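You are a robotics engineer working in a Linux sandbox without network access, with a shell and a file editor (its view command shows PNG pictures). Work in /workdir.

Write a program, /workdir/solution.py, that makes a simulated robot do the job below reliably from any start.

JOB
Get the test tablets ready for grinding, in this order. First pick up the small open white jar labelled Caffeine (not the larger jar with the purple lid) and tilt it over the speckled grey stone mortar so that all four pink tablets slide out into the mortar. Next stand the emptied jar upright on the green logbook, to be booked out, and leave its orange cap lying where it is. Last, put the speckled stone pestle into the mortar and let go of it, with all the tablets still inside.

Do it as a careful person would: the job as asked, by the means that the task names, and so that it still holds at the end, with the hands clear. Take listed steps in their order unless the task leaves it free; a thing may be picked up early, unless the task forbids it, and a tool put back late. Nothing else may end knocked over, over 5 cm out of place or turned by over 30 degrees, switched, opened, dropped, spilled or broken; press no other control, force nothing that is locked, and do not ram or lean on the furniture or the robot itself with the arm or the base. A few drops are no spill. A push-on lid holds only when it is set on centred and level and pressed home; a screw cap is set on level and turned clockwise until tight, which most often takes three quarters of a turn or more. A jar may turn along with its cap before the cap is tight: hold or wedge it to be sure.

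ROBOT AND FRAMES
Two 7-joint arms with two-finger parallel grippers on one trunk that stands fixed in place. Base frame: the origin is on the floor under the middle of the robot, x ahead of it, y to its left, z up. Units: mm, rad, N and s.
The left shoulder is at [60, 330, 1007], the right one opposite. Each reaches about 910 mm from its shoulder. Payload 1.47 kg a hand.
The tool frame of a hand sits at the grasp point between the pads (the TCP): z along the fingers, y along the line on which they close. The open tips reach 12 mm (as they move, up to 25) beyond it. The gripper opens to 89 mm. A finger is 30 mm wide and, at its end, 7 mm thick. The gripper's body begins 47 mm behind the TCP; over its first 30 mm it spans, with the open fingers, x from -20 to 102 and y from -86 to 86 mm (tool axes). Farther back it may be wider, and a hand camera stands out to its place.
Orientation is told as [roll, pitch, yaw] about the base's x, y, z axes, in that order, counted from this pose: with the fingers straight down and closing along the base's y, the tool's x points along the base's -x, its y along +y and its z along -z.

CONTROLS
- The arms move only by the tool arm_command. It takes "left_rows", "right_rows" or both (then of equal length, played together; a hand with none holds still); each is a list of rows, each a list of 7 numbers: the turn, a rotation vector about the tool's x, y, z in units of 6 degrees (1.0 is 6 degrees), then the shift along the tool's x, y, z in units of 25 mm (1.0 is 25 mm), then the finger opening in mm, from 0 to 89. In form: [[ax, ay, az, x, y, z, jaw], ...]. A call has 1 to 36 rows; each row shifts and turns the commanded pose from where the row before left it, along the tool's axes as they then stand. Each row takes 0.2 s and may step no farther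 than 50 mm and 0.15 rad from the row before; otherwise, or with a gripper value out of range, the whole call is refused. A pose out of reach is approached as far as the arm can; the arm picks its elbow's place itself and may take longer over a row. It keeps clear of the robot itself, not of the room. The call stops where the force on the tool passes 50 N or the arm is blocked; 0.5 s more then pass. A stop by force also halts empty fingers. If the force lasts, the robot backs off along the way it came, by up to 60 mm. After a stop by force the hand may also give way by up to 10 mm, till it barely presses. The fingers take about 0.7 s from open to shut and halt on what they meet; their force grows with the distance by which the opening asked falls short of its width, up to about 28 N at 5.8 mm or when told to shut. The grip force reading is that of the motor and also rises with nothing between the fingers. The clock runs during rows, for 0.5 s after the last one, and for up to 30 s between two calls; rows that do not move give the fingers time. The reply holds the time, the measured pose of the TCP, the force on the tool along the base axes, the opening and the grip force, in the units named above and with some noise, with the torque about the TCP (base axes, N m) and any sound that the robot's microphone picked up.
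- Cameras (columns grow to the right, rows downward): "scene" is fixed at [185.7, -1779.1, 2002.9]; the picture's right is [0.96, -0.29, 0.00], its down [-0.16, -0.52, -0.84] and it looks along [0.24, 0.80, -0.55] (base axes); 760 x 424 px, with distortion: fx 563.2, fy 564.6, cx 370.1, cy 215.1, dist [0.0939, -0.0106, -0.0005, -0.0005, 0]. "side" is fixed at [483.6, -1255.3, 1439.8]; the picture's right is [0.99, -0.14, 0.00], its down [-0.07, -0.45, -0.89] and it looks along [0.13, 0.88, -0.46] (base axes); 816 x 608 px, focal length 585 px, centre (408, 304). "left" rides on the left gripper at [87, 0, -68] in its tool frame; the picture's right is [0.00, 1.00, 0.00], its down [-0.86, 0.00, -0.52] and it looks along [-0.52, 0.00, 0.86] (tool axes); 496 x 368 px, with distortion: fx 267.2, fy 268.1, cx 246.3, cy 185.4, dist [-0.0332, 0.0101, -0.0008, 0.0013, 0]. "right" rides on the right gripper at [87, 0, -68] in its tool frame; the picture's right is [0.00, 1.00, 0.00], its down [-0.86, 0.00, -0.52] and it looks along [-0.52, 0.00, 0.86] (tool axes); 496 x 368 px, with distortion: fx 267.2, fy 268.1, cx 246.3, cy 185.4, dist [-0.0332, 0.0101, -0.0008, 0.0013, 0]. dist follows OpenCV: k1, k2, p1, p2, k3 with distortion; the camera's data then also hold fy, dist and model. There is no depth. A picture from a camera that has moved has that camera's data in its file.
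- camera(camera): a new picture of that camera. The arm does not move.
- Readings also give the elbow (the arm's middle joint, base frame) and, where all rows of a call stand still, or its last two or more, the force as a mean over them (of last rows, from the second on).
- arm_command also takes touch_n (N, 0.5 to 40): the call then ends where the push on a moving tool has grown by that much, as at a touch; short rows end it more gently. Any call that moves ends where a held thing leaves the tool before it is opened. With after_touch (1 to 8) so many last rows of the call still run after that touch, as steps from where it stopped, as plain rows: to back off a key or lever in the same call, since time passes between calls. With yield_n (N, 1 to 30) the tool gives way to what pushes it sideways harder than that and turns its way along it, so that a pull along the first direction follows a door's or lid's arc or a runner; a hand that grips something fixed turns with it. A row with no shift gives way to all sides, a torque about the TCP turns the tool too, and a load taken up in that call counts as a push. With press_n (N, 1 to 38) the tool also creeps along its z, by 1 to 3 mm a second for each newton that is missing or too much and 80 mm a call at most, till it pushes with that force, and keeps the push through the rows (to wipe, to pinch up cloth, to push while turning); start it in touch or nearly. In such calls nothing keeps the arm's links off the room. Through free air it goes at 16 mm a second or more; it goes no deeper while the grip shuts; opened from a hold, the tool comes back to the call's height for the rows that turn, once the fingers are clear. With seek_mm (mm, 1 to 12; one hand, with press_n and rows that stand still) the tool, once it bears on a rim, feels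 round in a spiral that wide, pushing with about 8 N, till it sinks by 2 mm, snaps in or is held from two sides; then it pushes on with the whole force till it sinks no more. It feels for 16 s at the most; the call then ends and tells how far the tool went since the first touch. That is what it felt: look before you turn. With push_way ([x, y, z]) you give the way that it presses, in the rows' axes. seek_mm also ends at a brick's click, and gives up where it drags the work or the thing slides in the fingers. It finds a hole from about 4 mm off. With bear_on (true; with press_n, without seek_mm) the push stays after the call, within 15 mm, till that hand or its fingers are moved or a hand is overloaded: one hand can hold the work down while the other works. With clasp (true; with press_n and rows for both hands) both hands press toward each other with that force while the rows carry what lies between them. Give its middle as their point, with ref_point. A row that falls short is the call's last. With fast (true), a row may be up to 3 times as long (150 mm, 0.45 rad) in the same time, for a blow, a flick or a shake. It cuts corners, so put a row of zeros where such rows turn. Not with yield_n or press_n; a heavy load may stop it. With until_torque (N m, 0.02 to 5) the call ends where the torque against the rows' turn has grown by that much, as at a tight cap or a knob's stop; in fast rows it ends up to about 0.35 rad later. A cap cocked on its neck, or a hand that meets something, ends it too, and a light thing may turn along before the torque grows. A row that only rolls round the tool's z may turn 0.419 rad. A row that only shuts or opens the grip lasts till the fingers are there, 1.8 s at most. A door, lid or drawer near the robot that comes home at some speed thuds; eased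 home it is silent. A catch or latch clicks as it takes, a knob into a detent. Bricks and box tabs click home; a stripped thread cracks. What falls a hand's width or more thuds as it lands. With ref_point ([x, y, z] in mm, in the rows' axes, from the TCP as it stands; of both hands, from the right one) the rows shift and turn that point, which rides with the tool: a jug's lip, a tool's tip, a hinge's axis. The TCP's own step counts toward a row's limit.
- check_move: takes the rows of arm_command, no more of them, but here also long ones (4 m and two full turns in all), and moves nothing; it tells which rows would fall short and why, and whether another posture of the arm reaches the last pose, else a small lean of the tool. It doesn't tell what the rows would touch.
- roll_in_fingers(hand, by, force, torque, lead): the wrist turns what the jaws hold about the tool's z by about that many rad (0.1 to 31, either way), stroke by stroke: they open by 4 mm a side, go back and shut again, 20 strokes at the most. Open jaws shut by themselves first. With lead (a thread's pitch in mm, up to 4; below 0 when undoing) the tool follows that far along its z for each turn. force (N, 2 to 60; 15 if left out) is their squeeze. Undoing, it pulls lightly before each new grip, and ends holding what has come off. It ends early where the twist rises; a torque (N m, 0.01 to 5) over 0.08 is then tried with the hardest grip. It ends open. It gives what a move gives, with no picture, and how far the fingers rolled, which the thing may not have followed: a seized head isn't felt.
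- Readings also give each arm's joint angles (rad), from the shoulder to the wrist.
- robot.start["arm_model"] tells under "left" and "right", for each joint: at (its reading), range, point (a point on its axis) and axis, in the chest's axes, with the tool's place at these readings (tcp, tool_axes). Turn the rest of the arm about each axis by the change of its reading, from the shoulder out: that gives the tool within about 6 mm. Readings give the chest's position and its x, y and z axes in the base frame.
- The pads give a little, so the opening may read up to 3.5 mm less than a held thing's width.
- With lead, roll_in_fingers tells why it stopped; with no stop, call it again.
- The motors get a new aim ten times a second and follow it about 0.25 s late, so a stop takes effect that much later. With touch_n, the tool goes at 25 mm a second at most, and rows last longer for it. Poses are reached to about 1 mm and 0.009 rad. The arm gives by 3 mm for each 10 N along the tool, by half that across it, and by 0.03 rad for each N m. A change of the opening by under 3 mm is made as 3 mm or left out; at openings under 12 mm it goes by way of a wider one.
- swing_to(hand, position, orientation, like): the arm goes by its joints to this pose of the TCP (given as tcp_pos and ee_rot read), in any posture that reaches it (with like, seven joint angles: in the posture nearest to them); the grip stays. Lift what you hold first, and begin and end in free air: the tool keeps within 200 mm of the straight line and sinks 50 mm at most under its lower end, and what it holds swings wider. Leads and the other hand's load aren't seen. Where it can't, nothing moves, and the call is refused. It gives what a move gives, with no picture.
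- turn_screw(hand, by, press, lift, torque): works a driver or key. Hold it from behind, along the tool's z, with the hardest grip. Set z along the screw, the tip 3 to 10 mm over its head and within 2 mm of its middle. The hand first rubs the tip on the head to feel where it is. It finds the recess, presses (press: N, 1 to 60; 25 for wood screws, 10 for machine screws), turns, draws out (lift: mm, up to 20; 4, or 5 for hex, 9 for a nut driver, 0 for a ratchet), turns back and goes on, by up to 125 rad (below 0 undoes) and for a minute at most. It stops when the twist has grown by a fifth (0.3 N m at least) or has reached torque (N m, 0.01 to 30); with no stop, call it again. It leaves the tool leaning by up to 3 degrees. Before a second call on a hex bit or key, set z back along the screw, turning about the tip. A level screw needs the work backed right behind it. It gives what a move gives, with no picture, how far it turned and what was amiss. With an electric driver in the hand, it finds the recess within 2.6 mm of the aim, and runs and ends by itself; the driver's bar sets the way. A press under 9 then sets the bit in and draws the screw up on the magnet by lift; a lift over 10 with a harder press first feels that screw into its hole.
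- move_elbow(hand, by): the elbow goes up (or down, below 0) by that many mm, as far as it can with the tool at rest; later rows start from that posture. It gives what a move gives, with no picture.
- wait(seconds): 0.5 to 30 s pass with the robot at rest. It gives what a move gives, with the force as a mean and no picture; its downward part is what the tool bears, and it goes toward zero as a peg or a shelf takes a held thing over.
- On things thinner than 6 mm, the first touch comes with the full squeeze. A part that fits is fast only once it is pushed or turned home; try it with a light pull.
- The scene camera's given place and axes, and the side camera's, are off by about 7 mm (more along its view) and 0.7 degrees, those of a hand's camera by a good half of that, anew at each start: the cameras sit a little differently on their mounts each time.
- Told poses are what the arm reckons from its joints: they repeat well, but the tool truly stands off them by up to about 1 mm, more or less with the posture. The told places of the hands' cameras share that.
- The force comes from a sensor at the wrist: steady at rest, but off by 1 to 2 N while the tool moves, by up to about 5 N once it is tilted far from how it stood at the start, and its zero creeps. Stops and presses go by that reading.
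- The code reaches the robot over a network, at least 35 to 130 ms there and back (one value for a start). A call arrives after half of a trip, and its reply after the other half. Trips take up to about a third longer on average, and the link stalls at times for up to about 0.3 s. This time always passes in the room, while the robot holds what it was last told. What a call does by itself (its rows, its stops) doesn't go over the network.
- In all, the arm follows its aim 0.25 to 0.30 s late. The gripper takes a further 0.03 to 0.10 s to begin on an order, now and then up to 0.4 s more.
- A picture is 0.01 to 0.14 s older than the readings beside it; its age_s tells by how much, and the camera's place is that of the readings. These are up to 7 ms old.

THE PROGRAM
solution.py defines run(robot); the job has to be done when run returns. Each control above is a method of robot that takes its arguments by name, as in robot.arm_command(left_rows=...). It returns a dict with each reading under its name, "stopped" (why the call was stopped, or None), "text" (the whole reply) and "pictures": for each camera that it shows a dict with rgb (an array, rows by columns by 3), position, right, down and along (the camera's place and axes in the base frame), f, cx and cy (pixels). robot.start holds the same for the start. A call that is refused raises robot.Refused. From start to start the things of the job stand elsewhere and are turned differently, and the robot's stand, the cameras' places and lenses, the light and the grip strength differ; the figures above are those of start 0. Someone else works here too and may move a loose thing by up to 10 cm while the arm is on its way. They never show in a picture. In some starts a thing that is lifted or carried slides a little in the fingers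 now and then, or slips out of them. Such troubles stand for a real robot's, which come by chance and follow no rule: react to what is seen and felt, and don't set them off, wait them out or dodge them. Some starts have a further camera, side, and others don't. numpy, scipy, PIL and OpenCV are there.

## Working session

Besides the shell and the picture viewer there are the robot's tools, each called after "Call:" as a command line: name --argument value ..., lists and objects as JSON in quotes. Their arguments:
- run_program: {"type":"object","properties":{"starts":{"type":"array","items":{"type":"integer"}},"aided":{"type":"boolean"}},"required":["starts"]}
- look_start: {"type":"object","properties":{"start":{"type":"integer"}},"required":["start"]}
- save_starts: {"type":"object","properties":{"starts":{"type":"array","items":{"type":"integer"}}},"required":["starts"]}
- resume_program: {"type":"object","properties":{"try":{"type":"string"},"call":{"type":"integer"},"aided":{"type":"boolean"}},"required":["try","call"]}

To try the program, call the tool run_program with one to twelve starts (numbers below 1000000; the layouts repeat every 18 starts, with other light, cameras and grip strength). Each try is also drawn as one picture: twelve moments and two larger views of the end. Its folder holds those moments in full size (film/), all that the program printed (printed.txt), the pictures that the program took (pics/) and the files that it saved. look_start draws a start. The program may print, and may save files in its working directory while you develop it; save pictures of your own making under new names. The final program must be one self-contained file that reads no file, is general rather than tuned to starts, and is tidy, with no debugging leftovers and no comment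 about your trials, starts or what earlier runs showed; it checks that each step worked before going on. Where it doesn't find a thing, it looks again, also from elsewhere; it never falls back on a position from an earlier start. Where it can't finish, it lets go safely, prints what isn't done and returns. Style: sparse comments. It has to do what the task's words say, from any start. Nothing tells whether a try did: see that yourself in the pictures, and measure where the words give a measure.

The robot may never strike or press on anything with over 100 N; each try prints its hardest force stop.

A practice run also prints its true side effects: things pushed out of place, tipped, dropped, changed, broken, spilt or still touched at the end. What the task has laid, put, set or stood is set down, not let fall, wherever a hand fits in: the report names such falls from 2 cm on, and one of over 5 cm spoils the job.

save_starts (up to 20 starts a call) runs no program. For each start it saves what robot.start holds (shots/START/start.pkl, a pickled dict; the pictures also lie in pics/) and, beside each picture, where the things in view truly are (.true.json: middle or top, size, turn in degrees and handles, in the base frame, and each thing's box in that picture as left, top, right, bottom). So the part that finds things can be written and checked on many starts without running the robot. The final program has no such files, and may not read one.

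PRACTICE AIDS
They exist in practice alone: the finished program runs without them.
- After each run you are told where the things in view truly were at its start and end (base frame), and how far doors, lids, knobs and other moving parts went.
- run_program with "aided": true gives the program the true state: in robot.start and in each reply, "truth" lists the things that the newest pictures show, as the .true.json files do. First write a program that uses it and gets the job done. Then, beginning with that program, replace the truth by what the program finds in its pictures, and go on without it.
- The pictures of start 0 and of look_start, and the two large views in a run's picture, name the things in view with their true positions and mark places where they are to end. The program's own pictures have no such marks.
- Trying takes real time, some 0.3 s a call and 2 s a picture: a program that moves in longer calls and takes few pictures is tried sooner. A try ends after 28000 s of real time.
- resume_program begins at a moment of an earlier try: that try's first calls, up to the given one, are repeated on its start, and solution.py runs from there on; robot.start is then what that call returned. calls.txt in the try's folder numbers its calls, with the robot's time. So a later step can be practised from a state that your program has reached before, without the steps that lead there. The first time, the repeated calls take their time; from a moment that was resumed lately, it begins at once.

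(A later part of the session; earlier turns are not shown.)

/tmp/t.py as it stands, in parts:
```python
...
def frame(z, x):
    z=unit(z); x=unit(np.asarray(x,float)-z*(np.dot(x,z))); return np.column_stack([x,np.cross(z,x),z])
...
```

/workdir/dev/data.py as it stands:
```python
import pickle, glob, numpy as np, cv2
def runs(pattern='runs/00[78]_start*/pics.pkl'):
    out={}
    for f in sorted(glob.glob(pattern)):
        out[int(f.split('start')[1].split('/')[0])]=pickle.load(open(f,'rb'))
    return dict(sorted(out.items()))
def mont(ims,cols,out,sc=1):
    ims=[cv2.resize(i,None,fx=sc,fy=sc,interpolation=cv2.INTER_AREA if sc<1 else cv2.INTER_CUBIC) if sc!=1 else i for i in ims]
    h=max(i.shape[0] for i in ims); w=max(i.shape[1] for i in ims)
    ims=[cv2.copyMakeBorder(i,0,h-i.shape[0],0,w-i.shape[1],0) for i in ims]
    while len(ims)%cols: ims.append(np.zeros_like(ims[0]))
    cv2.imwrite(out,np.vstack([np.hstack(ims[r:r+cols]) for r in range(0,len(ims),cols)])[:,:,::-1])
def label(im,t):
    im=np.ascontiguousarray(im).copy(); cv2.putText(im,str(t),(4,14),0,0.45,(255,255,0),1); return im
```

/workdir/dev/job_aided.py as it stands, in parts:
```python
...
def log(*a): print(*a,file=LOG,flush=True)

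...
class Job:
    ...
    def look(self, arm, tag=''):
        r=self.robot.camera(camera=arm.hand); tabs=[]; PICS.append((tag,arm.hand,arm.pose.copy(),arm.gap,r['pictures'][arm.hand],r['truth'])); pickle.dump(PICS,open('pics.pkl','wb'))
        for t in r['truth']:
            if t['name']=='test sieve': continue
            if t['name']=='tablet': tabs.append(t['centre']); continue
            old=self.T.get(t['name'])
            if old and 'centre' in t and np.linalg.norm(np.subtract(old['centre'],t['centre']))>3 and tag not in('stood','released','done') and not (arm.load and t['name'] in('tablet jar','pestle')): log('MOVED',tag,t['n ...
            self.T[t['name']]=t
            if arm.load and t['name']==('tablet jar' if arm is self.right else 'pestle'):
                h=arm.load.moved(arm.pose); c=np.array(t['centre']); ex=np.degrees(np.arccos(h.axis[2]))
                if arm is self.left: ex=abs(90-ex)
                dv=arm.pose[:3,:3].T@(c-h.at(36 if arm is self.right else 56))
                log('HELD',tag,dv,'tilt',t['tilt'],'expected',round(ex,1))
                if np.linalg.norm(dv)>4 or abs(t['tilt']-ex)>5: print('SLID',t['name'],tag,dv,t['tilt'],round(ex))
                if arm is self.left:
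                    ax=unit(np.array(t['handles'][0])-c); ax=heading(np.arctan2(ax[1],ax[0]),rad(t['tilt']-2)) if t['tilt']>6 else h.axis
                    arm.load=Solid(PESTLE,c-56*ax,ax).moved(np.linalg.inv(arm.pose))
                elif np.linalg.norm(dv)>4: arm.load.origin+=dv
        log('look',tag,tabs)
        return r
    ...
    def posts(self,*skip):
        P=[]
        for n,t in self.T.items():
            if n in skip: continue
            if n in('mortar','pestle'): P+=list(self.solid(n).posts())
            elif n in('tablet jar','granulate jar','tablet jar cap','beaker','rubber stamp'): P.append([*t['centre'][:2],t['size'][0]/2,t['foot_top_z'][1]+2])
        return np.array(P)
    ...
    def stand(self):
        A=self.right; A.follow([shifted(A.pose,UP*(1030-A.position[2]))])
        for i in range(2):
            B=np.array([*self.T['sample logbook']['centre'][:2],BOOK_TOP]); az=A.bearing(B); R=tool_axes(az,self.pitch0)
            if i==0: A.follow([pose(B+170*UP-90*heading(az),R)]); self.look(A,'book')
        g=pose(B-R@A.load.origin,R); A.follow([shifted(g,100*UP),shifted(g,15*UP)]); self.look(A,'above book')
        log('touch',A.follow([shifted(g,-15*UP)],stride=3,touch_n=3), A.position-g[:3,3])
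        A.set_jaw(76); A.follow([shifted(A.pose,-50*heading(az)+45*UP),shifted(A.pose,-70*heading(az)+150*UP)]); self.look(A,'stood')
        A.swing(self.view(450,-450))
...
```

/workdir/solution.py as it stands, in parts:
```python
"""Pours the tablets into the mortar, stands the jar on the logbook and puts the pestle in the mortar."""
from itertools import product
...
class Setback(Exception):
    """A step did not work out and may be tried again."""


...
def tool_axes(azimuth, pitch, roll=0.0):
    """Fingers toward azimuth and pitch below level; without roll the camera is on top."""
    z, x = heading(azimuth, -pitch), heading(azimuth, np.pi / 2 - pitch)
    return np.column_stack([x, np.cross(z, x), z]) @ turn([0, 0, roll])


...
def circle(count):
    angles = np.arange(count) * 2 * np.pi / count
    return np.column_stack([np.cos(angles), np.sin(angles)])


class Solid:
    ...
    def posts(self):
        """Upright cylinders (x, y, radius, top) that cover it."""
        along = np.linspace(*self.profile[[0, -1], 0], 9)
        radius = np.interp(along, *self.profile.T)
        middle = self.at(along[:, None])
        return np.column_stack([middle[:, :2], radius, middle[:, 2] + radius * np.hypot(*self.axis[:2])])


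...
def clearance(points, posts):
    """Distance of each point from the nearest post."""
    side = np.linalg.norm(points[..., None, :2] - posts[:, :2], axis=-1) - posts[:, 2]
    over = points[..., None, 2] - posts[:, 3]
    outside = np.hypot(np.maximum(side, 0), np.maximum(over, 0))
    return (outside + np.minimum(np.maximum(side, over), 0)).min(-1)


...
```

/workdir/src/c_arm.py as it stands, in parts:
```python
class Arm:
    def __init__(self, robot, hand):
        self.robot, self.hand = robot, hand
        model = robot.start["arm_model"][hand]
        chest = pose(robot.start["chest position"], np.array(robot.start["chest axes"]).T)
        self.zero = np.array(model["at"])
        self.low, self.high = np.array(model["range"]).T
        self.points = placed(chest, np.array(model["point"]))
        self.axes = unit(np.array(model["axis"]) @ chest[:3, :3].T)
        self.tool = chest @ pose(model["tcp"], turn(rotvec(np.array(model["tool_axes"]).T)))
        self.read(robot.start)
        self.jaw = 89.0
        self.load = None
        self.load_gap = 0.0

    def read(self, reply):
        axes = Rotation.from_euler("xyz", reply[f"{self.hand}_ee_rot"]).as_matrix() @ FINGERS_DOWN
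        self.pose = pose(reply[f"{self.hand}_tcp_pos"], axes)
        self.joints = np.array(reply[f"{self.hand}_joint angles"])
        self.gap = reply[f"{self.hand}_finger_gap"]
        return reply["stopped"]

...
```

View /workdir/v/fit.png

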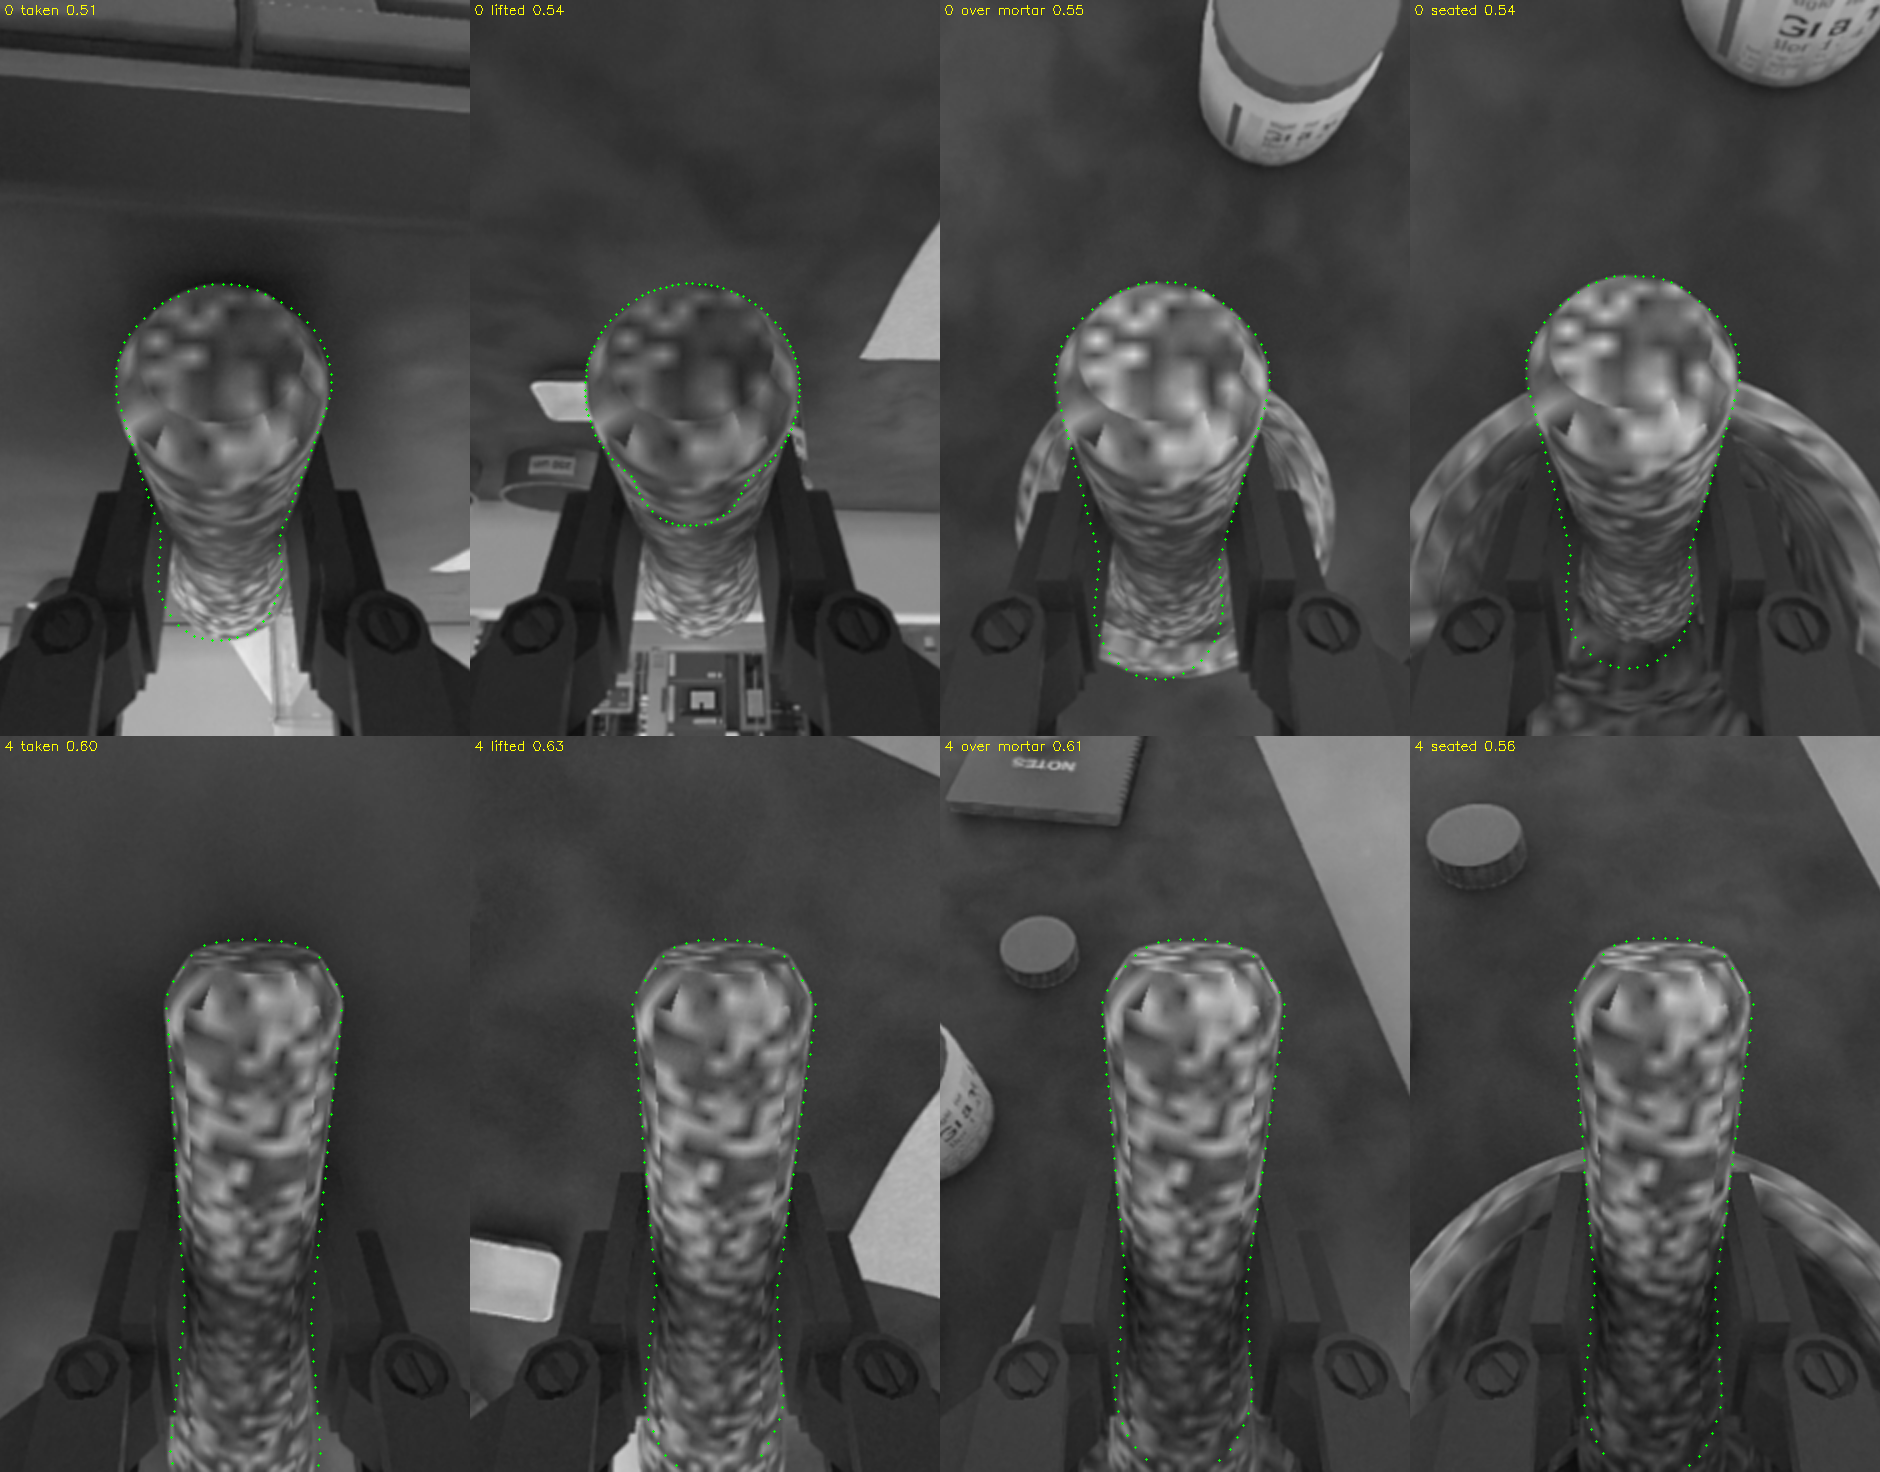

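```bash
cd /workdir; cp src/a_geometry.py dev/a_old.py; cp src/c_arm.py dev/c_old.py
cat > src/a_geometry.py <<'EOF'
"""Pours the tablets into the mortar, stands the jar on the logbook and puts the pestle in the mortar."""
from copy import copy
from itertools import product

import cv2
import numpy as np
from scipy import ndimage
from scipy.spatial.transform import Rotation

rad = np.radians
UP = np.array([0.0, 0.0, 1.0])
MIRROR = np.array([1, -1, 1])
FINGERS_DOWN = np.diag([-1.0, 1.0, -1.0])
LENS, LENS_PITCH = np.array([87.0, 0.0, -68.0]), rad(31)

BENCH = 850.0
BOOK_SIZE, BOOK_TOP = np.array([155.0, 210.0]), BENCH + 13
TABLETS, TABLET_RADIUS = 4, 7.5

# Round things, as (place along the axis, radius).
JAR = np.array([(0, 23), (5, 27), (50, 27), (60, 22.5), (72, 22.5)], float)
MORTAR = np.array([(0, 40), (14, 38), (32, 53), (50, 61), (70, 64), (90, 64)], float)
PESTLE = np.array([(-19.5, 5), (-14, 13.5), (-6, 18.5), (5, 19.5), (30, 16.5), (56, 13.5), (125, 13.5), (131, 9)], float)
BIG_JAR = np.array([(0, 40), (85, 40)], float)
CAP = np.array([(0, 26), (16, 26)], float)
JAR_HEIGHT, JAR_BORE, JAR_FLOOR = 72.0, 19.5, (4.0, 24.0)
MORTAR_HEIGHT, MORTAR_BORE, MORTAR_FLOOR = 90.0, 52.0, 24.0
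PESTLE_DROOP = rad(-2.5)


class Setback(Exception):
    """A step did not work out and may be tried again."""


def unit(v):
    return v / np.maximum(np.linalg.norm(v, axis=-1, keepdims=True), 1e-9)


def turn(vector):
    return Rotation.from_rotvec(vector).as_matrix()


def rotvec(matrix):
    return Rotation.from_matrix(matrix).as_rotvec()


def heading(azimuth, rise=0.0):
    return np.array([np.cos(azimuth) * np.cos(rise), np.sin(azimuth) * np.cos(rise), np.sin(rise)])


def azimuth_of(vector):
    return np.arctan2(vector[1], vector[0])


def tool_axes(azimuth, pitch, roll=0.0):
    """Fingers toward azimuth and pitch below level; without roll the camera is on top."""
    z, x = heading(azimuth, -pitch), heading(azimuth, np.pi / 2 - pitch)
    return np.column_stack([x, np.cross(z, x), z]) @ turn([0, 0, roll])


def pose(position, axes=np.eye(3)):
    position = np.asarray(position, float)
    result = np.tile(np.eye(4), position.shape[:-1] + (1, 1))
    result[..., :3, :3], result[..., :3, 3] = axes, position
    return result


def shifted(start, by):
    return pose(start[..., :3, 3] + by, start[..., :3, :3])


def placed(frame, points):
    return points @ np.swapaxes(frame[..., :3, :3], -1, -2) + frame[..., None, :3, 3]


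def between(a, b, count):
    steps = np.arange(1, count + 1)[:, None] / count
    axes = a[:3, :3] @ turn(steps * rotvec(a[:3, :3].T @ b[:3, :3]))
    return list(pose(a[:3, 3] + steps * (b[:3, 3] - a[:3, 3]), axes))


def box(*values):
    return np.array(list(product(*values)), float)


class Solid:
    """A round thing: its profile, the point from which the profile counts, and its axis."""

    def __init__(self, profile, origin, axis=UP):
        self.profile, self.origin, self.axis = profile, np.array(origin, float), unit(np.array(axis, float))
        self.ends = profile[[0, -1], 0]
        self.middle = self.at(self.ends.mean())
        self.upright = self.axis[2] > 0.9

    def at(self, along):
        return self.origin + along * self.axis

    def radius(self, along):
        return np.interp(along, *self.profile.T)

    def moved(self, frame):
        return Solid(self.profile, placed(frame, self.origin[None])[0], frame[:3, :3] @ self.axis)

    def ring(self, along, radius, count=24):
        first = unit(np.cross(self.axis, np.eye(3)[np.argmin(np.abs(self.axis))]))
        angles = np.arange(count)[:, None] * 2 * np.pi / count
        return self.at(along) + radius * (np.cos(angles) * first + np.sin(angles) * np.cross(self.axis, first))

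    def surface(self, count=12, spacing=25):
        places = np.union1d(self.profile[:, 0], np.arange(*self.ends, spacing))
        return np.vstack([self.ring(along, self.radius(along), count) for along in places])

    def posts(self):
        """Upright cylinders (x, y, radius, top) that cover it."""
        if self.upright:
            return [(*self.origin[:2], self.profile[:, 1].max(), self.at(self.ends[1])[2])]
        return [(*self.at(along)[:2], self.radius(along), self.at(along)[2] + self.radius(along))
                for along in np.linspace(*self.ends, 8)]


def resting(profile, middle=(0, 0), azimuth=None, floor=BENCH):
    """The thing on a level top, upright or lying with its axis toward azimuth."""
    if azimuth is None:
        return Solid(profile, [*middle[:2], floor])
    axis = heading(azimuth, PESTLE_DROOP if profile is PESTLE else 0)
    return Solid(profile, [*(middle[:2] - axis[:2] * profile[[0, -1], 0].mean()), floor + profile[:, 1].max()], axis)


def finger_points(jaw):
    tip, half, knuckle = 24 - 12 * (jaw / 89) ** 2.5, jaw / 2, 52 + 0.41 * jaw
    return np.vstack([box((-15, 0, 15), (half, half + 7), (tip, tip - 20, tip - 40)),
                      box((-10, 10), (half + 16,), (tip - 9, tip - 40)),
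                      box((-12, 12), ((knuckle + half + 16) / 2,), (tip - 57,)),
                      box((-12, 12), (knuckle,), (tip - 70, tip - 88))])


def hand_points(jaw):
    """Points on the outside of the hand and its camera, in the tool frame."""
    parts = [finger_points(jaw), box((-58,), (0, 18), (-85, -104, -123)), [(65, 5, -102), (50, 5, -112)]]
    for z, x in ((-50, 25), (-85, 30), (-120, 35), (-155, 38)):
        parts += [box((-x, x), (0, 22, 42), (z,)), [(0, 51, z)]]
    parts += [box((x,), (0, 13), (z,)) for x, z in ((98, -68), (110, -89), (77, -81), (89, -101))]
    points = np.vstack(parts)
    return np.unique(np.vstack([points, points * MIRROR]), axis=0)


def beside(points, posts):
    return np.hypot(points[..., None, 0] - posts[:, 0], points[..., None, 1] - posts[:, 1]) - posts[:, 2]


def clearance(points, posts):
    """Distance of each point from the nearest post."""
    side, over = beside(points, posts), points[..., None, 2] - posts[:, 3]
    return (np.hypot(np.maximum(side, 0), np.maximum(over, 0)) + np.minimum(np.maximum(side, over), 0)).min(-1)


def shortfall(points, posts, margin):
    """How far each set of points has to rise to keep the margin from the posts."""
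    limit = posts[:, 3] + margin - 8 * np.maximum(beside(points, posts) - margin, 0)
    return (limit.max(-1) - points[..., 2]).max(-1)


EOF
cat > src/b_vision.py <<'EOF'
CELL = 2.0
GRID = np.stack(np.meshgrid(np.arange(380, 1100, CELL), np.arange(-900, 750, CELL), indexing="ij"), -1)
# Colours, as (hue, least chroma, most chroma).
GREEN, PURPLE, ORANGE, PINK = (120, 0.25, 0.8), (-89, 0.35, 0.9), (38, 0.9, 2.0), (3, 0.14, 0.45)


def blur(image, sigma):
    return cv2.GaussianBlur(image.astype(np.float32), (0, 0), sigma)


def sample(image, pixels):
    """Values at the pixels, NaN outside the image."""
    pixels = np.array(pixels, np.float32, ndmin=3)
    return cv2.remap(image.astype(np.float32), pixels, None, cv2.INTER_LINEAR, borderValue=np.nan)


def fill(shape, pieces):
    """Mask of the convex hulls of several sets of pixels."""
    mask = np.zeros(shape, np.uint8)
    for piece in pieces:
        corners = np.round(16 * np.clip(piece, -5000, 5000)).astype(np.int32)
        cv2.fillConvexPoly(mask, cv2.convexHull(corners), 1, shift=4)
    return mask > 0


def footprint(offsets):
    half = int(np.abs(offsets[:, :2]).max() / CELL) + 12
    return fill((2 * half + 1,) * 2, [offsets[:, 1::-1] / CELL + half])


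def average(layer, mask):
    kernel = (mask / mask.sum()).astype(np.float32)
    return cv2.filter2D(np.nan_to_num(layer.astype(np.float32)), -1, kernel, borderType=cv2.BORDER_CONSTANT)


def coverage(plan, mask):
    return average(plan, mask) / np.maximum(average(np.isfinite(plan), mask), 0.55)


def merged(plans):
    seen = np.isfinite(plans).sum(0)
    return np.where(seen, np.nansum(plans, 0) / np.maximum(seen, 1), np.nan)


class View:
    """A hand camera's picture, free of distortion and colour cast."""

    def __init__(self, picture):
        self.eye = np.array(picture["position"], float)
        self.axes = np.array([picture["right"], picture["down"], picture["along"]], float)
        self.focal = np.array([picture["f"], picture.get("fy", picture["f"])])
        self.centre = np.array([picture["cx"], picture["cy"]])
        self.shape = picture["rgb"].shape[:2]
        lens = np.vstack([np.column_stack([np.diag(self.focal), self.centre]), UP])
        source = cv2.initUndistortRectifyMap(lens, np.array(picture.get("dist", [0.0] * 5)), None, lens,
                                             self.shape[::-1], cv2.CV_32FC1)
        rgb = np.log(cv2.remap(picture["rgb"].astype(np.float32), *source, cv2.INTER_LINEAR,
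                               borderMode=cv2.BORDER_REPLICATE) + 8)
        light = rgb.mean(2)
        self.light = light - np.percentile(light, 35)
        tint, cast = blur(rgb - light[..., None], 1), np.zeros(3)
        for share in (70, 50):
            apart = np.linalg.norm(tint - cast, axis=2)
            cast = np.median(tint[apart <= np.percentile(apart, share)], axis=0)
        red, green, blue = np.moveaxis(tint - cast, 2, 0)
        self.hue = np.degrees(np.arctan2(0.866 * (green - blue), red - (green + blue) / 2))
        self.chroma = np.linalg.norm(tint - cast, axis=2)
        self.hidden = np.zeros(self.shape, bool)

    def project(self, points):
        local = (points - self.eye) @ self.axes.T
        return local[..., :2] / np.maximum(local[..., 2:], 5) * self.focal + self.centre

    def rays(self, pixels):
        return np.insert((pixels - self.centre) / self.focal, 2, 1, axis=-1) @ self.axes

    def without(self, *bodies):
        """The same view, with these sets of points hiding what is behind them."""
        view = copy(self)
        mask = fill(self.shape, [self.project(body) for body in bodies])
        view.hidden = self.hidden | ndimage.binary_dilation(mask, iterations=5)
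        return view

    def in_sight(self, points):
        return sample(self.hidden, self.project(points))[0] == 0

    def colour(self, hue, least, most):
        return (np.abs(self.hue - hue) < 20) & (self.chroma > least) & (self.chroma < most)

    def plan(self, image, height):
        """The image as it would lie on a level plane, NaN where that is out of sight."""
        return sample(np.where(self.hidden, np.nan, image), self.project(np.insert(GRID, 2, height, axis=-1)))

    def material(self, profile, height):
        """Plan of how much each place looks like the jar's white plastic, or like speckled stone."""
        grey = self.plan(np.clip((0.2 - self.chroma) / 0.08, 0, 1), height)
        light = np.nan_to_num(self.plan(self.light, height))
        if profile is JAR:
            return grey * np.clip(light - 0.3, 0, 1)
        levels = np.clip(70 * (light + 1), 0, 255).astype(np.uint8)
        speckle = blur(cv2.absdiff(levels, cv2.medianBlur(levels, 9)), 1.5) / 70
        return grey * np.clip((speckle - 0.05) / 0.06, 0, 1)

    def edges(self, solid):
        """Points on the solid's visible edges, with the way in the picture from its material to the plain side."""
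        rings = [self.project(solid.ring(along, radius, 40)) for along, radius in solid.profile]
        covered = fill(self.shape, [np.vstack(pair) for pair in zip(rings, rings[1:])])
        if covered.sum() < 100:
            return np.zeros((0, 3)), np.zeros((0, 2))
        borders = cv2.findContours(covered.astype(np.uint8), cv2.RETR_EXTERNAL, cv2.CHAIN_APPROX_NONE)[0]
        border = ndimage.gaussian_filter1d(max(borders, key=len)[:, 0].astype(float), 2, axis=0, mode="wrap")
        border += 0.5 * unit(border - border.mean(0))
        rays = self.rays(border[np.linspace(0, len(border), 100, endpoint=False).astype(int)])
        skin = solid.surface(24, 6)
        nearest = skin[np.argmax(unit(rays) @ unit(skin - self.eye).T, axis=1)]
        loops = [self.eye + rays * ((nearest - self.eye) @ self.axes[2])[:, None]]
        if solid.profile is JAR and unit(self.eye - solid.at(JAR_HEIGHT)) @ solid.axis > 0.25:
            loops += [solid.ring(JAR_HEIGHT, JAR_BORE, 50), solid.ring(*JAR_FLOOR, 50)]
        points, normals = [], []
        for index, loop in enumerate(loops):
            pixels = self.project(loop)
            normal = unit((np.roll(pixels, 1, 0) - np.roll(pixels, -1, 0))[:, ::-1] * [1, -1])
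            normal *= np.sign(np.sum(normal * (pixels - pixels.mean(0)))) * (-1 if index else 1)
            seen = sample(self.hidden, [pixels + 3 * normal, pixels - 3 * normal]).sum(0) == 0
            if index == 2:
                sight = self.eye - loop
                passing = loop + sight * ((JAR_HEIGHT - JAR_FLOOR[0]) / (sight @ solid.axis))[:, None]
                seen &= np.linalg.norm(passing - solid.at(JAR_HEIGHT), axis=1) < JAR_BORE - 2
            points.append(loop[seen])
            normals.append(normal[seen])
        return np.vstack(points), np.vstack(normals)

    def fit(self, solid, shifts, spins=(), about=None):
        """Moves the solid onto its edges, by about these shifts and spins at most; also tells how well they match."""
        moves = np.array([(*shift, 0, 0, 0) for shift in shifts] + [(0, 0, 0, *spin) for spin in spins])
        count = {3: 9, 4: 7}.get(len(moves), 5)
        trials = box(*[np.linspace(-1, 1, count)] * len(moves)) @ moves
        spacing = 2 * np.linalg.norm(moves, axis=1).max() / (count - 1)
        while True:
            points, normals = self.edges(solid)
            if len(points) < 25:
                return solid, 0.0
            pivot, axes = solid.middle if about is None else solid.at(about), turn(trials[:, 3:])
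            frames = pose(pivot + trials[:, :3] - axes @ pivot, axes)
            blurred = 0.55 * spacing * self.focal[0] / np.linalg.norm(points.mean(0) - self.eye)
            width = max(blurred, 1.5)
            light, pixels = blur(self.light, 0.4 * width), self.project(placed(frames, points))
            inside, outside, beyond = (sample(light, pixels + k * width * normals) for k in (-1, 1, 2.5))
            step = inside - outside if solid.profile is JAR else np.abs(inside - outside)
            scores = np.nan_to_num(np.tanh(step / 0.3) - 0.6 * np.tanh(np.abs(outside - beyond) / 0.3)).mean(1)
            solid = solid.moved(frames[np.argmax(scores)])
            if blurred < 0.8:
                return solid, scores.max()
            trials, spacing = trials * np.repeat([0.5, 0.7], 3), spacing * 0.5

    def tablets(self, ring):
        """How many tablets show through a ring of points."""
        pink = self.colour(*PINK) & fill(self.shape, [self.project(ring)]) & ~self.hidden
        radius = TABLET_RADIUS * self.focal[0] / (np.linalg.norm(ring.mean(0) - self.eye) + 55)
        left, count = (blur(pink, 1) > 0.5).astype(np.uint8), 0
        while True:
            depth = cv2.distanceTransform(left, cv2.DIST_L2, 5)
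            if depth.max() < 0.3 * radius:
                return count
            cv2.circle(left, cv2.minMaxLoc(depth)[3], round(1.15 * radius), 0, -1)
            count += 1


def likeness(plan, solid):
    """For each place of the solid's middle, how much fuller its footprint is than the ground round it."""
    inside = footprint(solid.surface(24) - solid.middle)
    around = coverage(plan, ndimage.binary_dilation(inside, iterations=9) & ~ndimage.binary_dilation(inside, iterations=3))
    if solid.profile is JAR and solid.upright:
        lip = footprint(solid.ring(0, JAR_BORE + 3) - solid.origin)
        mouth = ndimage.binary_erosion(lip, iterations=3)
        return coverage(plan, lip & ~mouth) - (around + coverage(plan, mouth)) / 2
    return coverage(plan, inside) - around


def candidates(views, profile, azimuths, count):
    """The likeliest poses of a resting thing, with their likeness."""
    poses = [resting(profile, azimuth=azimuth) for azimuth in azimuths]
    height = poses[0].at(poses[0].ends[1])[2] if poses[0].upright else poses[0].middle[2]
    plan = merged([view.material(profile, height) for view in views])
    scores = np.stack([likeness(plan, solid) for solid in poses], -1)
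    best = scores.max(-1)
    peaks = map(tuple, np.argwhere((best == ndimage.maximum_filter(best, 25)) & (best > 0.15)))
    for cell in sorted(peaks, key=lambda cell: -best[cell])[:count]:
        azimuth = azimuths[np.argmax(scores[cell])]
        for way in [None] if azimuth is None else [azimuth, azimuth + np.pi]:
            yield resting(profile, GRID[cell], way), best[cell]


def find_patch(views, colour, height, outlines, near):
    """Place, outline and share seen of the coloured patch that agrees best with the views."""
    plan = 2 * merged([view.plan(view.colour(*colour), height) for view in views]) - 1
    scores = np.stack([average(plan, footprint(outline)) for outline in outlines], -1)
    pull = 0 if near is None else 1e-4 * np.linalg.norm(GRID - near[:2], axis=-1, keepdims=True)
    *cell, index = np.unravel_index(np.argmax(scores - pull), scores.shape)
    return GRID[tuple(cell)], outlines[index], scores[(*cell, index)]


class Scene:
    """Where the things on the bench are, as last seen."""

    LYING = rad(np.arange(0, 180, 15))
    # Profile, ways of resting and least match of the edges.
    KINDS = {"mortar": (MORTAR, [[None]], 0.5), "jar": (JAR, [[None], LYING], 0.4), "pestle": (PESTLE, [LYING], 0.52)}

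    def __init__(self, views):
        self.things, self.book = {}, None
        dark = merged([view.plan(view.light < 0.4, BENCH) for view in views])
        self.edge = GRID[np.argmax(np.nansum(dark, 1) > 0.45 * np.maximum(np.isfinite(dark).sum(1), 100)), 0, 0]
        self.find_book(views, 0.6)
        self.find_lids(views)
        for name in self.KINDS:
            self.search(name, views)
        self.clutter = self.map_clutter(views)

    def find_book(self, views, least):
        corners = box((-0.5, 0.5), (-0.5, 0.5), (0,)) * [*BOOK_SIZE, 0]
        outlines = [corners @ turn(azimuth * UP) for azimuth in rad(np.arange(0, 180, 6))]
        place, outline, share = find_patch(views, GREEN, BOOK_TOP, outlines, None if self.book is None else self.book.mean(0))
        if share > least:
            self.book = outline + [*place, BOOK_TOP]
        return share > least

    def find_lids(self, views):
        for name, profile, colour in (("big jar", BIG_JAR, PURPLE), ("cap", CAP, ORANGE)):
            disc = Solid(profile, np.zeros(3)).ring(0, profile[0, 1])
            place, _, share = find_patch(views, colour, BENCH + profile[-1, 0] - 8, [disc], None)
            if share > 0.6:
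                self.things[name] = resting(profile, place)

    def map_clutter(self, views):
        """Plan of the distance from whatever else stands out on the bench."""
        known = [thing.surface() for thing in self.things.values()] + ([] if self.book is None else [self.book])
        plan = merged([view.without(*known).plan((view.light > 0.5) | (view.chroma > 0.25), BENCH + 5) for view in views])
        taken = ndimage.binary_opening((plan > 0.7) & (GRID[..., 0] > self.edge + 20), iterations=3)
        return CELL * ndimage.distance_transform_edt(~taken)

    def from_clutter(self, points):
        cells = np.moveaxis((points[..., :2] - GRID[0, 0]) / CELL, -1, 0)
        return ndimage.map_coordinates(self.clutter, cells, order=0, mode="nearest")

    def inside_book(self, point):
        if self.book is None:
            return -np.inf
        return cv2.pointPolygonTest(cv2.convexHull(self.book[:, :2].astype(np.float32)), point[:2].tolist(), True)

    def floor(self, point):
        return BOOK_TOP if self.inside_book(point) > 0 else BENCH

    def settle(self, solid, view):
        """Fits a resting thing. The camera's place is least sure along its view, so the fit may slide that way."""
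        def grounded(thing):
            rest = resting(thing.profile, thing.middle, None if thing.upright else 0, self.floor(thing.middle))
            return thing.moved(pose(ray * (rest.origin - thing.origin)[2] / ray[2]))

        ray = unit(solid.middle - view.eye)
        found, match = view.fit(grounded(solid), [*12 * np.eye(3)[:2], 5 * ray], [] if solid.upright else [rad(9) * UP])
        return grounded(found), match

    def unobscured(self, name, view):
        return view.without(self.things["mortar"].surface()) if name == "pestle" and "mortar" in self.things else view

    def search(self, name, views):
        profile, ways, best = self.KINDS[name]
        views = [self.unobscured(name, view) for view in views]
        self.things.pop(name, None)
        for azimuths in ways:
            for guess, _ in candidates(views, profile, azimuths, 5):
                fits = [self.settle(guess, view) for view in views if view.in_sight(guess.surface()).mean() > 0.5]
                matches = [match for _, match in fits] or [0]
                if (max(matches) + np.mean(matches)) / 2 > best and guess.middle[0] > self.edge - 20:
                    best, self.things[name] = (max(matches) + np.mean(matches)) / 2, fits[np.argmax(matches)][0]
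            if name in self.things:
                return True
        return False

    def track(self, name, view, least=None):
        """Brings a thing's place up to date, if it is still about where it was."""
        found, match = self.settle(self.things[name], self.unobscured(name, view))
        if match > (least or self.KINDS[name][2]):
            self.things[name] = found
            return True
        return False

    def posts(self, *but):
        posts = [post for name, thing in self.things.items() if name not in but for post in thing.posts()]
        return np.array(posts + [(0, 0, 1, 0)], float)


EOF
cat > dev/load.py <<'EOF'
import sys; sys.path.insert(0,'/workdir/dev')
for f in ('a_geometry','b_vision'): exec(compile(open(f'/workdir/src/{f}.py').read(),f,'exec'))
from data import *
import time
np.set_printoptions(precision=2,suppress=True,linewidth=200)
def true(tr,n):
    for t in tr:
        if t['name']==n: return t
def tsolid(t):
    c=np.array(t['centre']); n=t['name']
    if n=='tablet jar': return Solid(JAR,c-36*UP)
    if n=='mortar': return Solid(MORTAR,c-45*UP)
    ax=unit(np.array(t['handles'][0])-c); return resting(PESTLE,c,azimuth_of(ax))
def mk(p,load=None):
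    v=View(p[4]); b=[placed(p[2],finger_points(p[3])*s) for s in (1,MIRROR)]
    if load: b.append(load.moved(p[2]).surface())
    return v.without(*b)
def draw(v,solids,gain=0.35):
    im=np.repeat(np.clip(60*np.exp(v.light*0.8),0,255).astype(np.uint8)[...,None],3,2)
    im[v.hidden,2]=120
    im[v.colour(*PINK),0]=255
    im=cv2.resize(im,None,fx=2,fy=2,interpolation=cv2.INTER_CUBIC)
    for s,col in zip(solids,((0,255,0),(255,0,0),(255,255,0))*3):
        p,n=v.edges(s)
        for q in v.project(p): cv2.circle(im,tuple(np.round(q*2+0.5).astype(int).tolist()),1,col,-1)
    return im
EOF
cat > /tmp/a.py <<'EOF'
exec(open('/workdir/dev/load.py').read())
D=runs(); ims=[]
for s,P in D.items():
    V=[mk(p) for p in P[:5]]; T={t['name']:t for p in P[:5] for t in p[5]}
    t0=time.time(); S=Scene(V); out=[]
    for n,tn in (('mortar','mortar'),('jar','tablet jar'),('pestle','pestle'),('big jar','granulate jar'),('cap','tablet jar cap')):
        out.append(f"{n} {(S.things[n].middle-T[tn]['centre'])[:2].round()}" if n in S.things else n+' NONE')
    print(s,f'{time.time()-t0:.1f}s edge',S.edge,*out,'book',(S.book.mean(0)-T['sample logbook']['centre'])[:2], 'pdir',(S.things['pestle'].axis@tsolid(T['pestle']).axis).round(3))
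    ims.append(label(np.repeat(np.clip(S.clutter*4,0,255).astype(np.uint8)[::-1,::-1,None],3,2),s))
mont(ims[:9],3,'v/clutter.png',0.6)
print(T.get('beaker'),T.get('rubber stamp'))
EOF
python3 /tmp/a.py
```

```text
0 12.1s edge 550.0 mortar [-0.  6.] jar [0. 6.] pestle [2. 0.] big jar [4. 7.] cap [2. 7.] book [3. 7.] pdir 1.0
1 9.7s edge 552.0 mortar [5. 1.] jar [-4. -0.] pestle [ 6. -4.] big jar [ 4. -3.] cap [ 4. -1.] book [2. 3.] pdir 1.0
2 9.2s edge 552.0 mortar [2. 1.] jar [ 3. -1.] pestle [ 1. -1.] big jar [-1.  0.] cap [-1.  0.] book [5. 7.] pdir 1.0
3 9.0s edge 500.0 mortar [-1. -2.] jar [0. 0.] pestle [-4. -8.] big jar [3. 2.] cap [ 217. -710.] book [2. 4.] pdir 1.0
4 9.2s edge 504.0 mortar [2. 3.] jar [4. 8.] pestle [3. 0.] big jar [10.  5.] cap [6. 1.] book [9. 0.] pdir 1.0
5 10.2s edge 400.0 mortar [-2.  4.] jar [-4. 13.] pestle [0. 2.] big jar [6. 3.] cap [ 180. -589.] book [-4.  2.] pdir 1.0
6 10.1s edge 400.0 mortar [-2.  2.] jar [-2.  4.] pestle [-2.  2.] big jar [6. 3.] cap [ 184. -685.] book [ 8. -3.] pdir 1.0
7 9.9s edge 500.0 mortar [-4. -1.] jar [-3. -0.] pestle [-5. -3.] big jar [-4.  0.] cap [-4.  0.] book [-4.  2.] pdir 1.0
8 9.1s edge 552.0 mortar [-1.  6.] jar [ 2. -7.] pestle [-1. -5.] big jar [-2. -2.] cap [ 0. -2.] book [3. 2.] pdir 0.999Traceback (most recent call last):
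  File "/tmp/a.py", line 7, in <module>
    out.append(f"{n} {(S.things[n].middle-T[tn]['centre'])[:2].round()}" if n in S.things else n+' NONE')
                                          ~^^^^
KeyError: 'granulate jar'
```

View /workdir/v/clutter.png

```text
The path /workdir/v/clutter.png does not exist. Please provide a valid path.
```

```bash
cd /workdir; python3 - <<'EOF'
s=open('/workdir/src/b_vision.py').read()
s=s.replace('''# Colours, as (hue, least chroma, most chroma).
GREEN, PURPLE, ORANGE, PINK = (120, 0.25, 0.8), (-89, 0.35, 0.9), (38, 0.9, 2.0), (3, 0.14, 0.45)''','''# Colours, as ranges of hue and of chroma.
GREEN, PURPLE, ORANGE, PINK = (100, 140, 0.25, 0.8), (-105, -70, 0.35, 0.9), (25, 47, 0.8, 2.0), (-17, 23, 0.14, 0.45)''')
s=s.replace('''    def colour(self, hue, least, most):
        return (np.abs(self.hue - hue) < 20) & (self.chroma > least) & (self.chroma < most)''','''    def colour(self, first, last, least, most):
        return (self.hue > first) & (self.hue < last) & (self.chroma > least) & (self.chroma < most)''')
s=s.replace('''        dark = merged([view.plan(view.light < 0.4, BENCH) for view in views])
        self.edge = GRID[np.argmax(np.nansum(dark, 1) > 0.45 * np.maximum(np.isfinite(dark).sum(1), 100)), 0, 0]
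''','''        bright = merged([view.plan(view.light > 0.4, BENCH) for view in views])
        profile = np.nansum(bright, 1) / np.maximum(np.isfinite(bright).sum(1), 100)
        self.edge = GRID[np.argmax(profile[:150] - profile[6:156]) + 3, 0, 0]
''')
s=s.replace('''                fits = [self.settle(guess, view) for view in views if view.in_sight(guess.surface()).mean() > 0.5]
                matches = [match for _, match in fits] or [0]
                if (max(matches) + np.mean(matches)) / 2 > best and guess.middle[0] > self.edge - 20:
                    best, self.things[name] = (max(matches) + np.mean(matches)) / 2, fits[np.argmax(matches)][0]
''','''                seeing = [view for view in views if view.in_sight(guess.surface()).mean() > 0.5]
                seeing.sort(key=lambda view: np.linalg.norm(guess.middle - view.eye))
                if not seeing or guess.middle[0] < self.edge - 20:
                    continue
                fits, matches = zip(*(self.settle(guess, view) for view in seeing[:2]))
                match = (max(matches) + np.mean(matches)) / 2
                if match > best:
                    best, self.things[name] = match, fits[int(matches[-1] > matches[0] + 0.15)]
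''')
s=s.replace("for guess, _ in candidates","for guess in candidates").replace("yield resting(profile, GRID[cell], way), best[cell]","yield resting(profile, GRID[cell], way)").replace("The likeliest poses of a resting thing, with their likeness.","The likeliest poses of a resting thing.")
open('/workdir/src/b_vision.py','w').write(s)
EOF
sed -i 's/ if n in S.things else n+. NONE.)/ if n in S.things and tn in T else n+" NONE"*(n not in S.things))/' /tmp/a.py; python3 /tmp/a.py
```

```text
0 8.8s edge 548.0 mortar [-0.  6.] jar [0. 6.] pestle [2. 0.] big jar [4. 7.] cap [2. 7.] book [3. 7.] pdir 1.0
1 8.4s edge 552.0 mortar [5. 1.] jar [ 5. -2.] pestle [-0. -0.] big jar [ 4. -3.] cap [ 4. -1.] book [2. 3.] pdir 1.0
2 9.1s edge 550.0 mortar [2. 1.] jar [3. 5.] pestle [1. 1.] big jar [-1.  0.] cap [-1.  0.] book [5. 7.] pdir 1.0
3 8.7s edge 498.0 mortar [0. 0.] jar [0. 0.] pestle [-4. -8.] big jar [3. 2.] cap [-1.  2.] book [2. 4.] pdir 1.0
4 9.9s edge 504.0 mortar [ 1. -2.] jar [2. 2.] pestle [3. 0.] big jar [10.  5.] cap [6. 1.] book [9. 0.] pdir 1.0
5 9.1s edge 548.0 mortar [-2.  4.] jar [-4. 13.] pestle [0. 2.] big jar [6. 3.] cap [0. 5.] book [-4.  2.] pdir 1.0
6 9.9s edge 548.0 mortar [-2.  2.] jar [ 1. -3.] pestle [-0.  2.] big jar [6. 3.] cap [ 0. -1.] book [ 8. -3.] pdir 1.0
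7 8.7s edge 496.0 mortar [-4. -1.] jar [-3. -0.] pestle [-1. -1.] big jar [-4.  0.] cap [-4.  0.] book [-4.  2.] pdir 1.0
8 8.0s edge 548.0 mortar [ 2. -3.] jar [ 2. -4.] pestle [1. 3.] big jar [-2. -2.] cap [ 0. -2.] book [3. 2.] pdir 1.0
9 7.3s edge 600.0 mortar [-1.  0.] jar [-2. -2.] pestle [-1.  1.] big jar cap [-2.  1.] book [2. 8.] pdir 1.0
10 7.6s edge 542.0 mortar [-4. -0.] jar [-4. -2.] pestle [-1. -2.] big jar [ 2. -3.] cap [-2. -3.] book [-1.  1.] pdir 1.0
11 7.8s edge 548.0 mortar [-2.  4.] jar [-4.  2.] pestle [1. 0.] big jar [-2.  4.] cap [-2.  6.] book [-4.  6.] pdir 1.0
12 7.9s edge 550.0 mortar [ 4. -4.] jar [-3.  0.] pestle [ 4. -4.] big jar [ 2. -2.] cap [ 0. -2.] book [-2.  2.] pdir 1.0
13 8.2s edge 554.0 mortar [ 6. -2.] jar [ 8. -2.] pestle [3. 1.] big jar [10.  0.] cap [6. 0.] book [ 8. -5.] pdir 1.0
14 8.5s edge 554.0 mortar [ 3. -0.] jar [ 3. -0.] pestle [7. 1.] big jar [ 6. -1.] cap [ 4. -1.] book [ 7. -2.] pdir 1.0
15 7.6s edge 502.0 mortar [2. 2.] jar [2. 0.] pestle [6. 2.] big jar [8. 1.] cap [2. 1.] book [ 1. -1.] pdir 1.0
16 7.8s edge 548.0 mortar [1. 3.] jar [-0.  3.] pestle [3. 5.] big jar [4. 1.] cap [0. 3.] book [-2.  2.] pdir 1.0
17 8.0s edge 494.0 mortar [-4.  2.] jar [-8.  2.] pestle [-1. -2.] big jar [-2.  0.] cap [-6.  2.] book [-5.  4.] pdir 1.0
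{'name': 'beaker', 'centre': [798.0, 480.0, 886.0], 'size': [55.0, 52.0, 72.0], 'yaw': -90.0, 'tilt': 0, 'foot_top_z': [850.0, 922.0]} None
```

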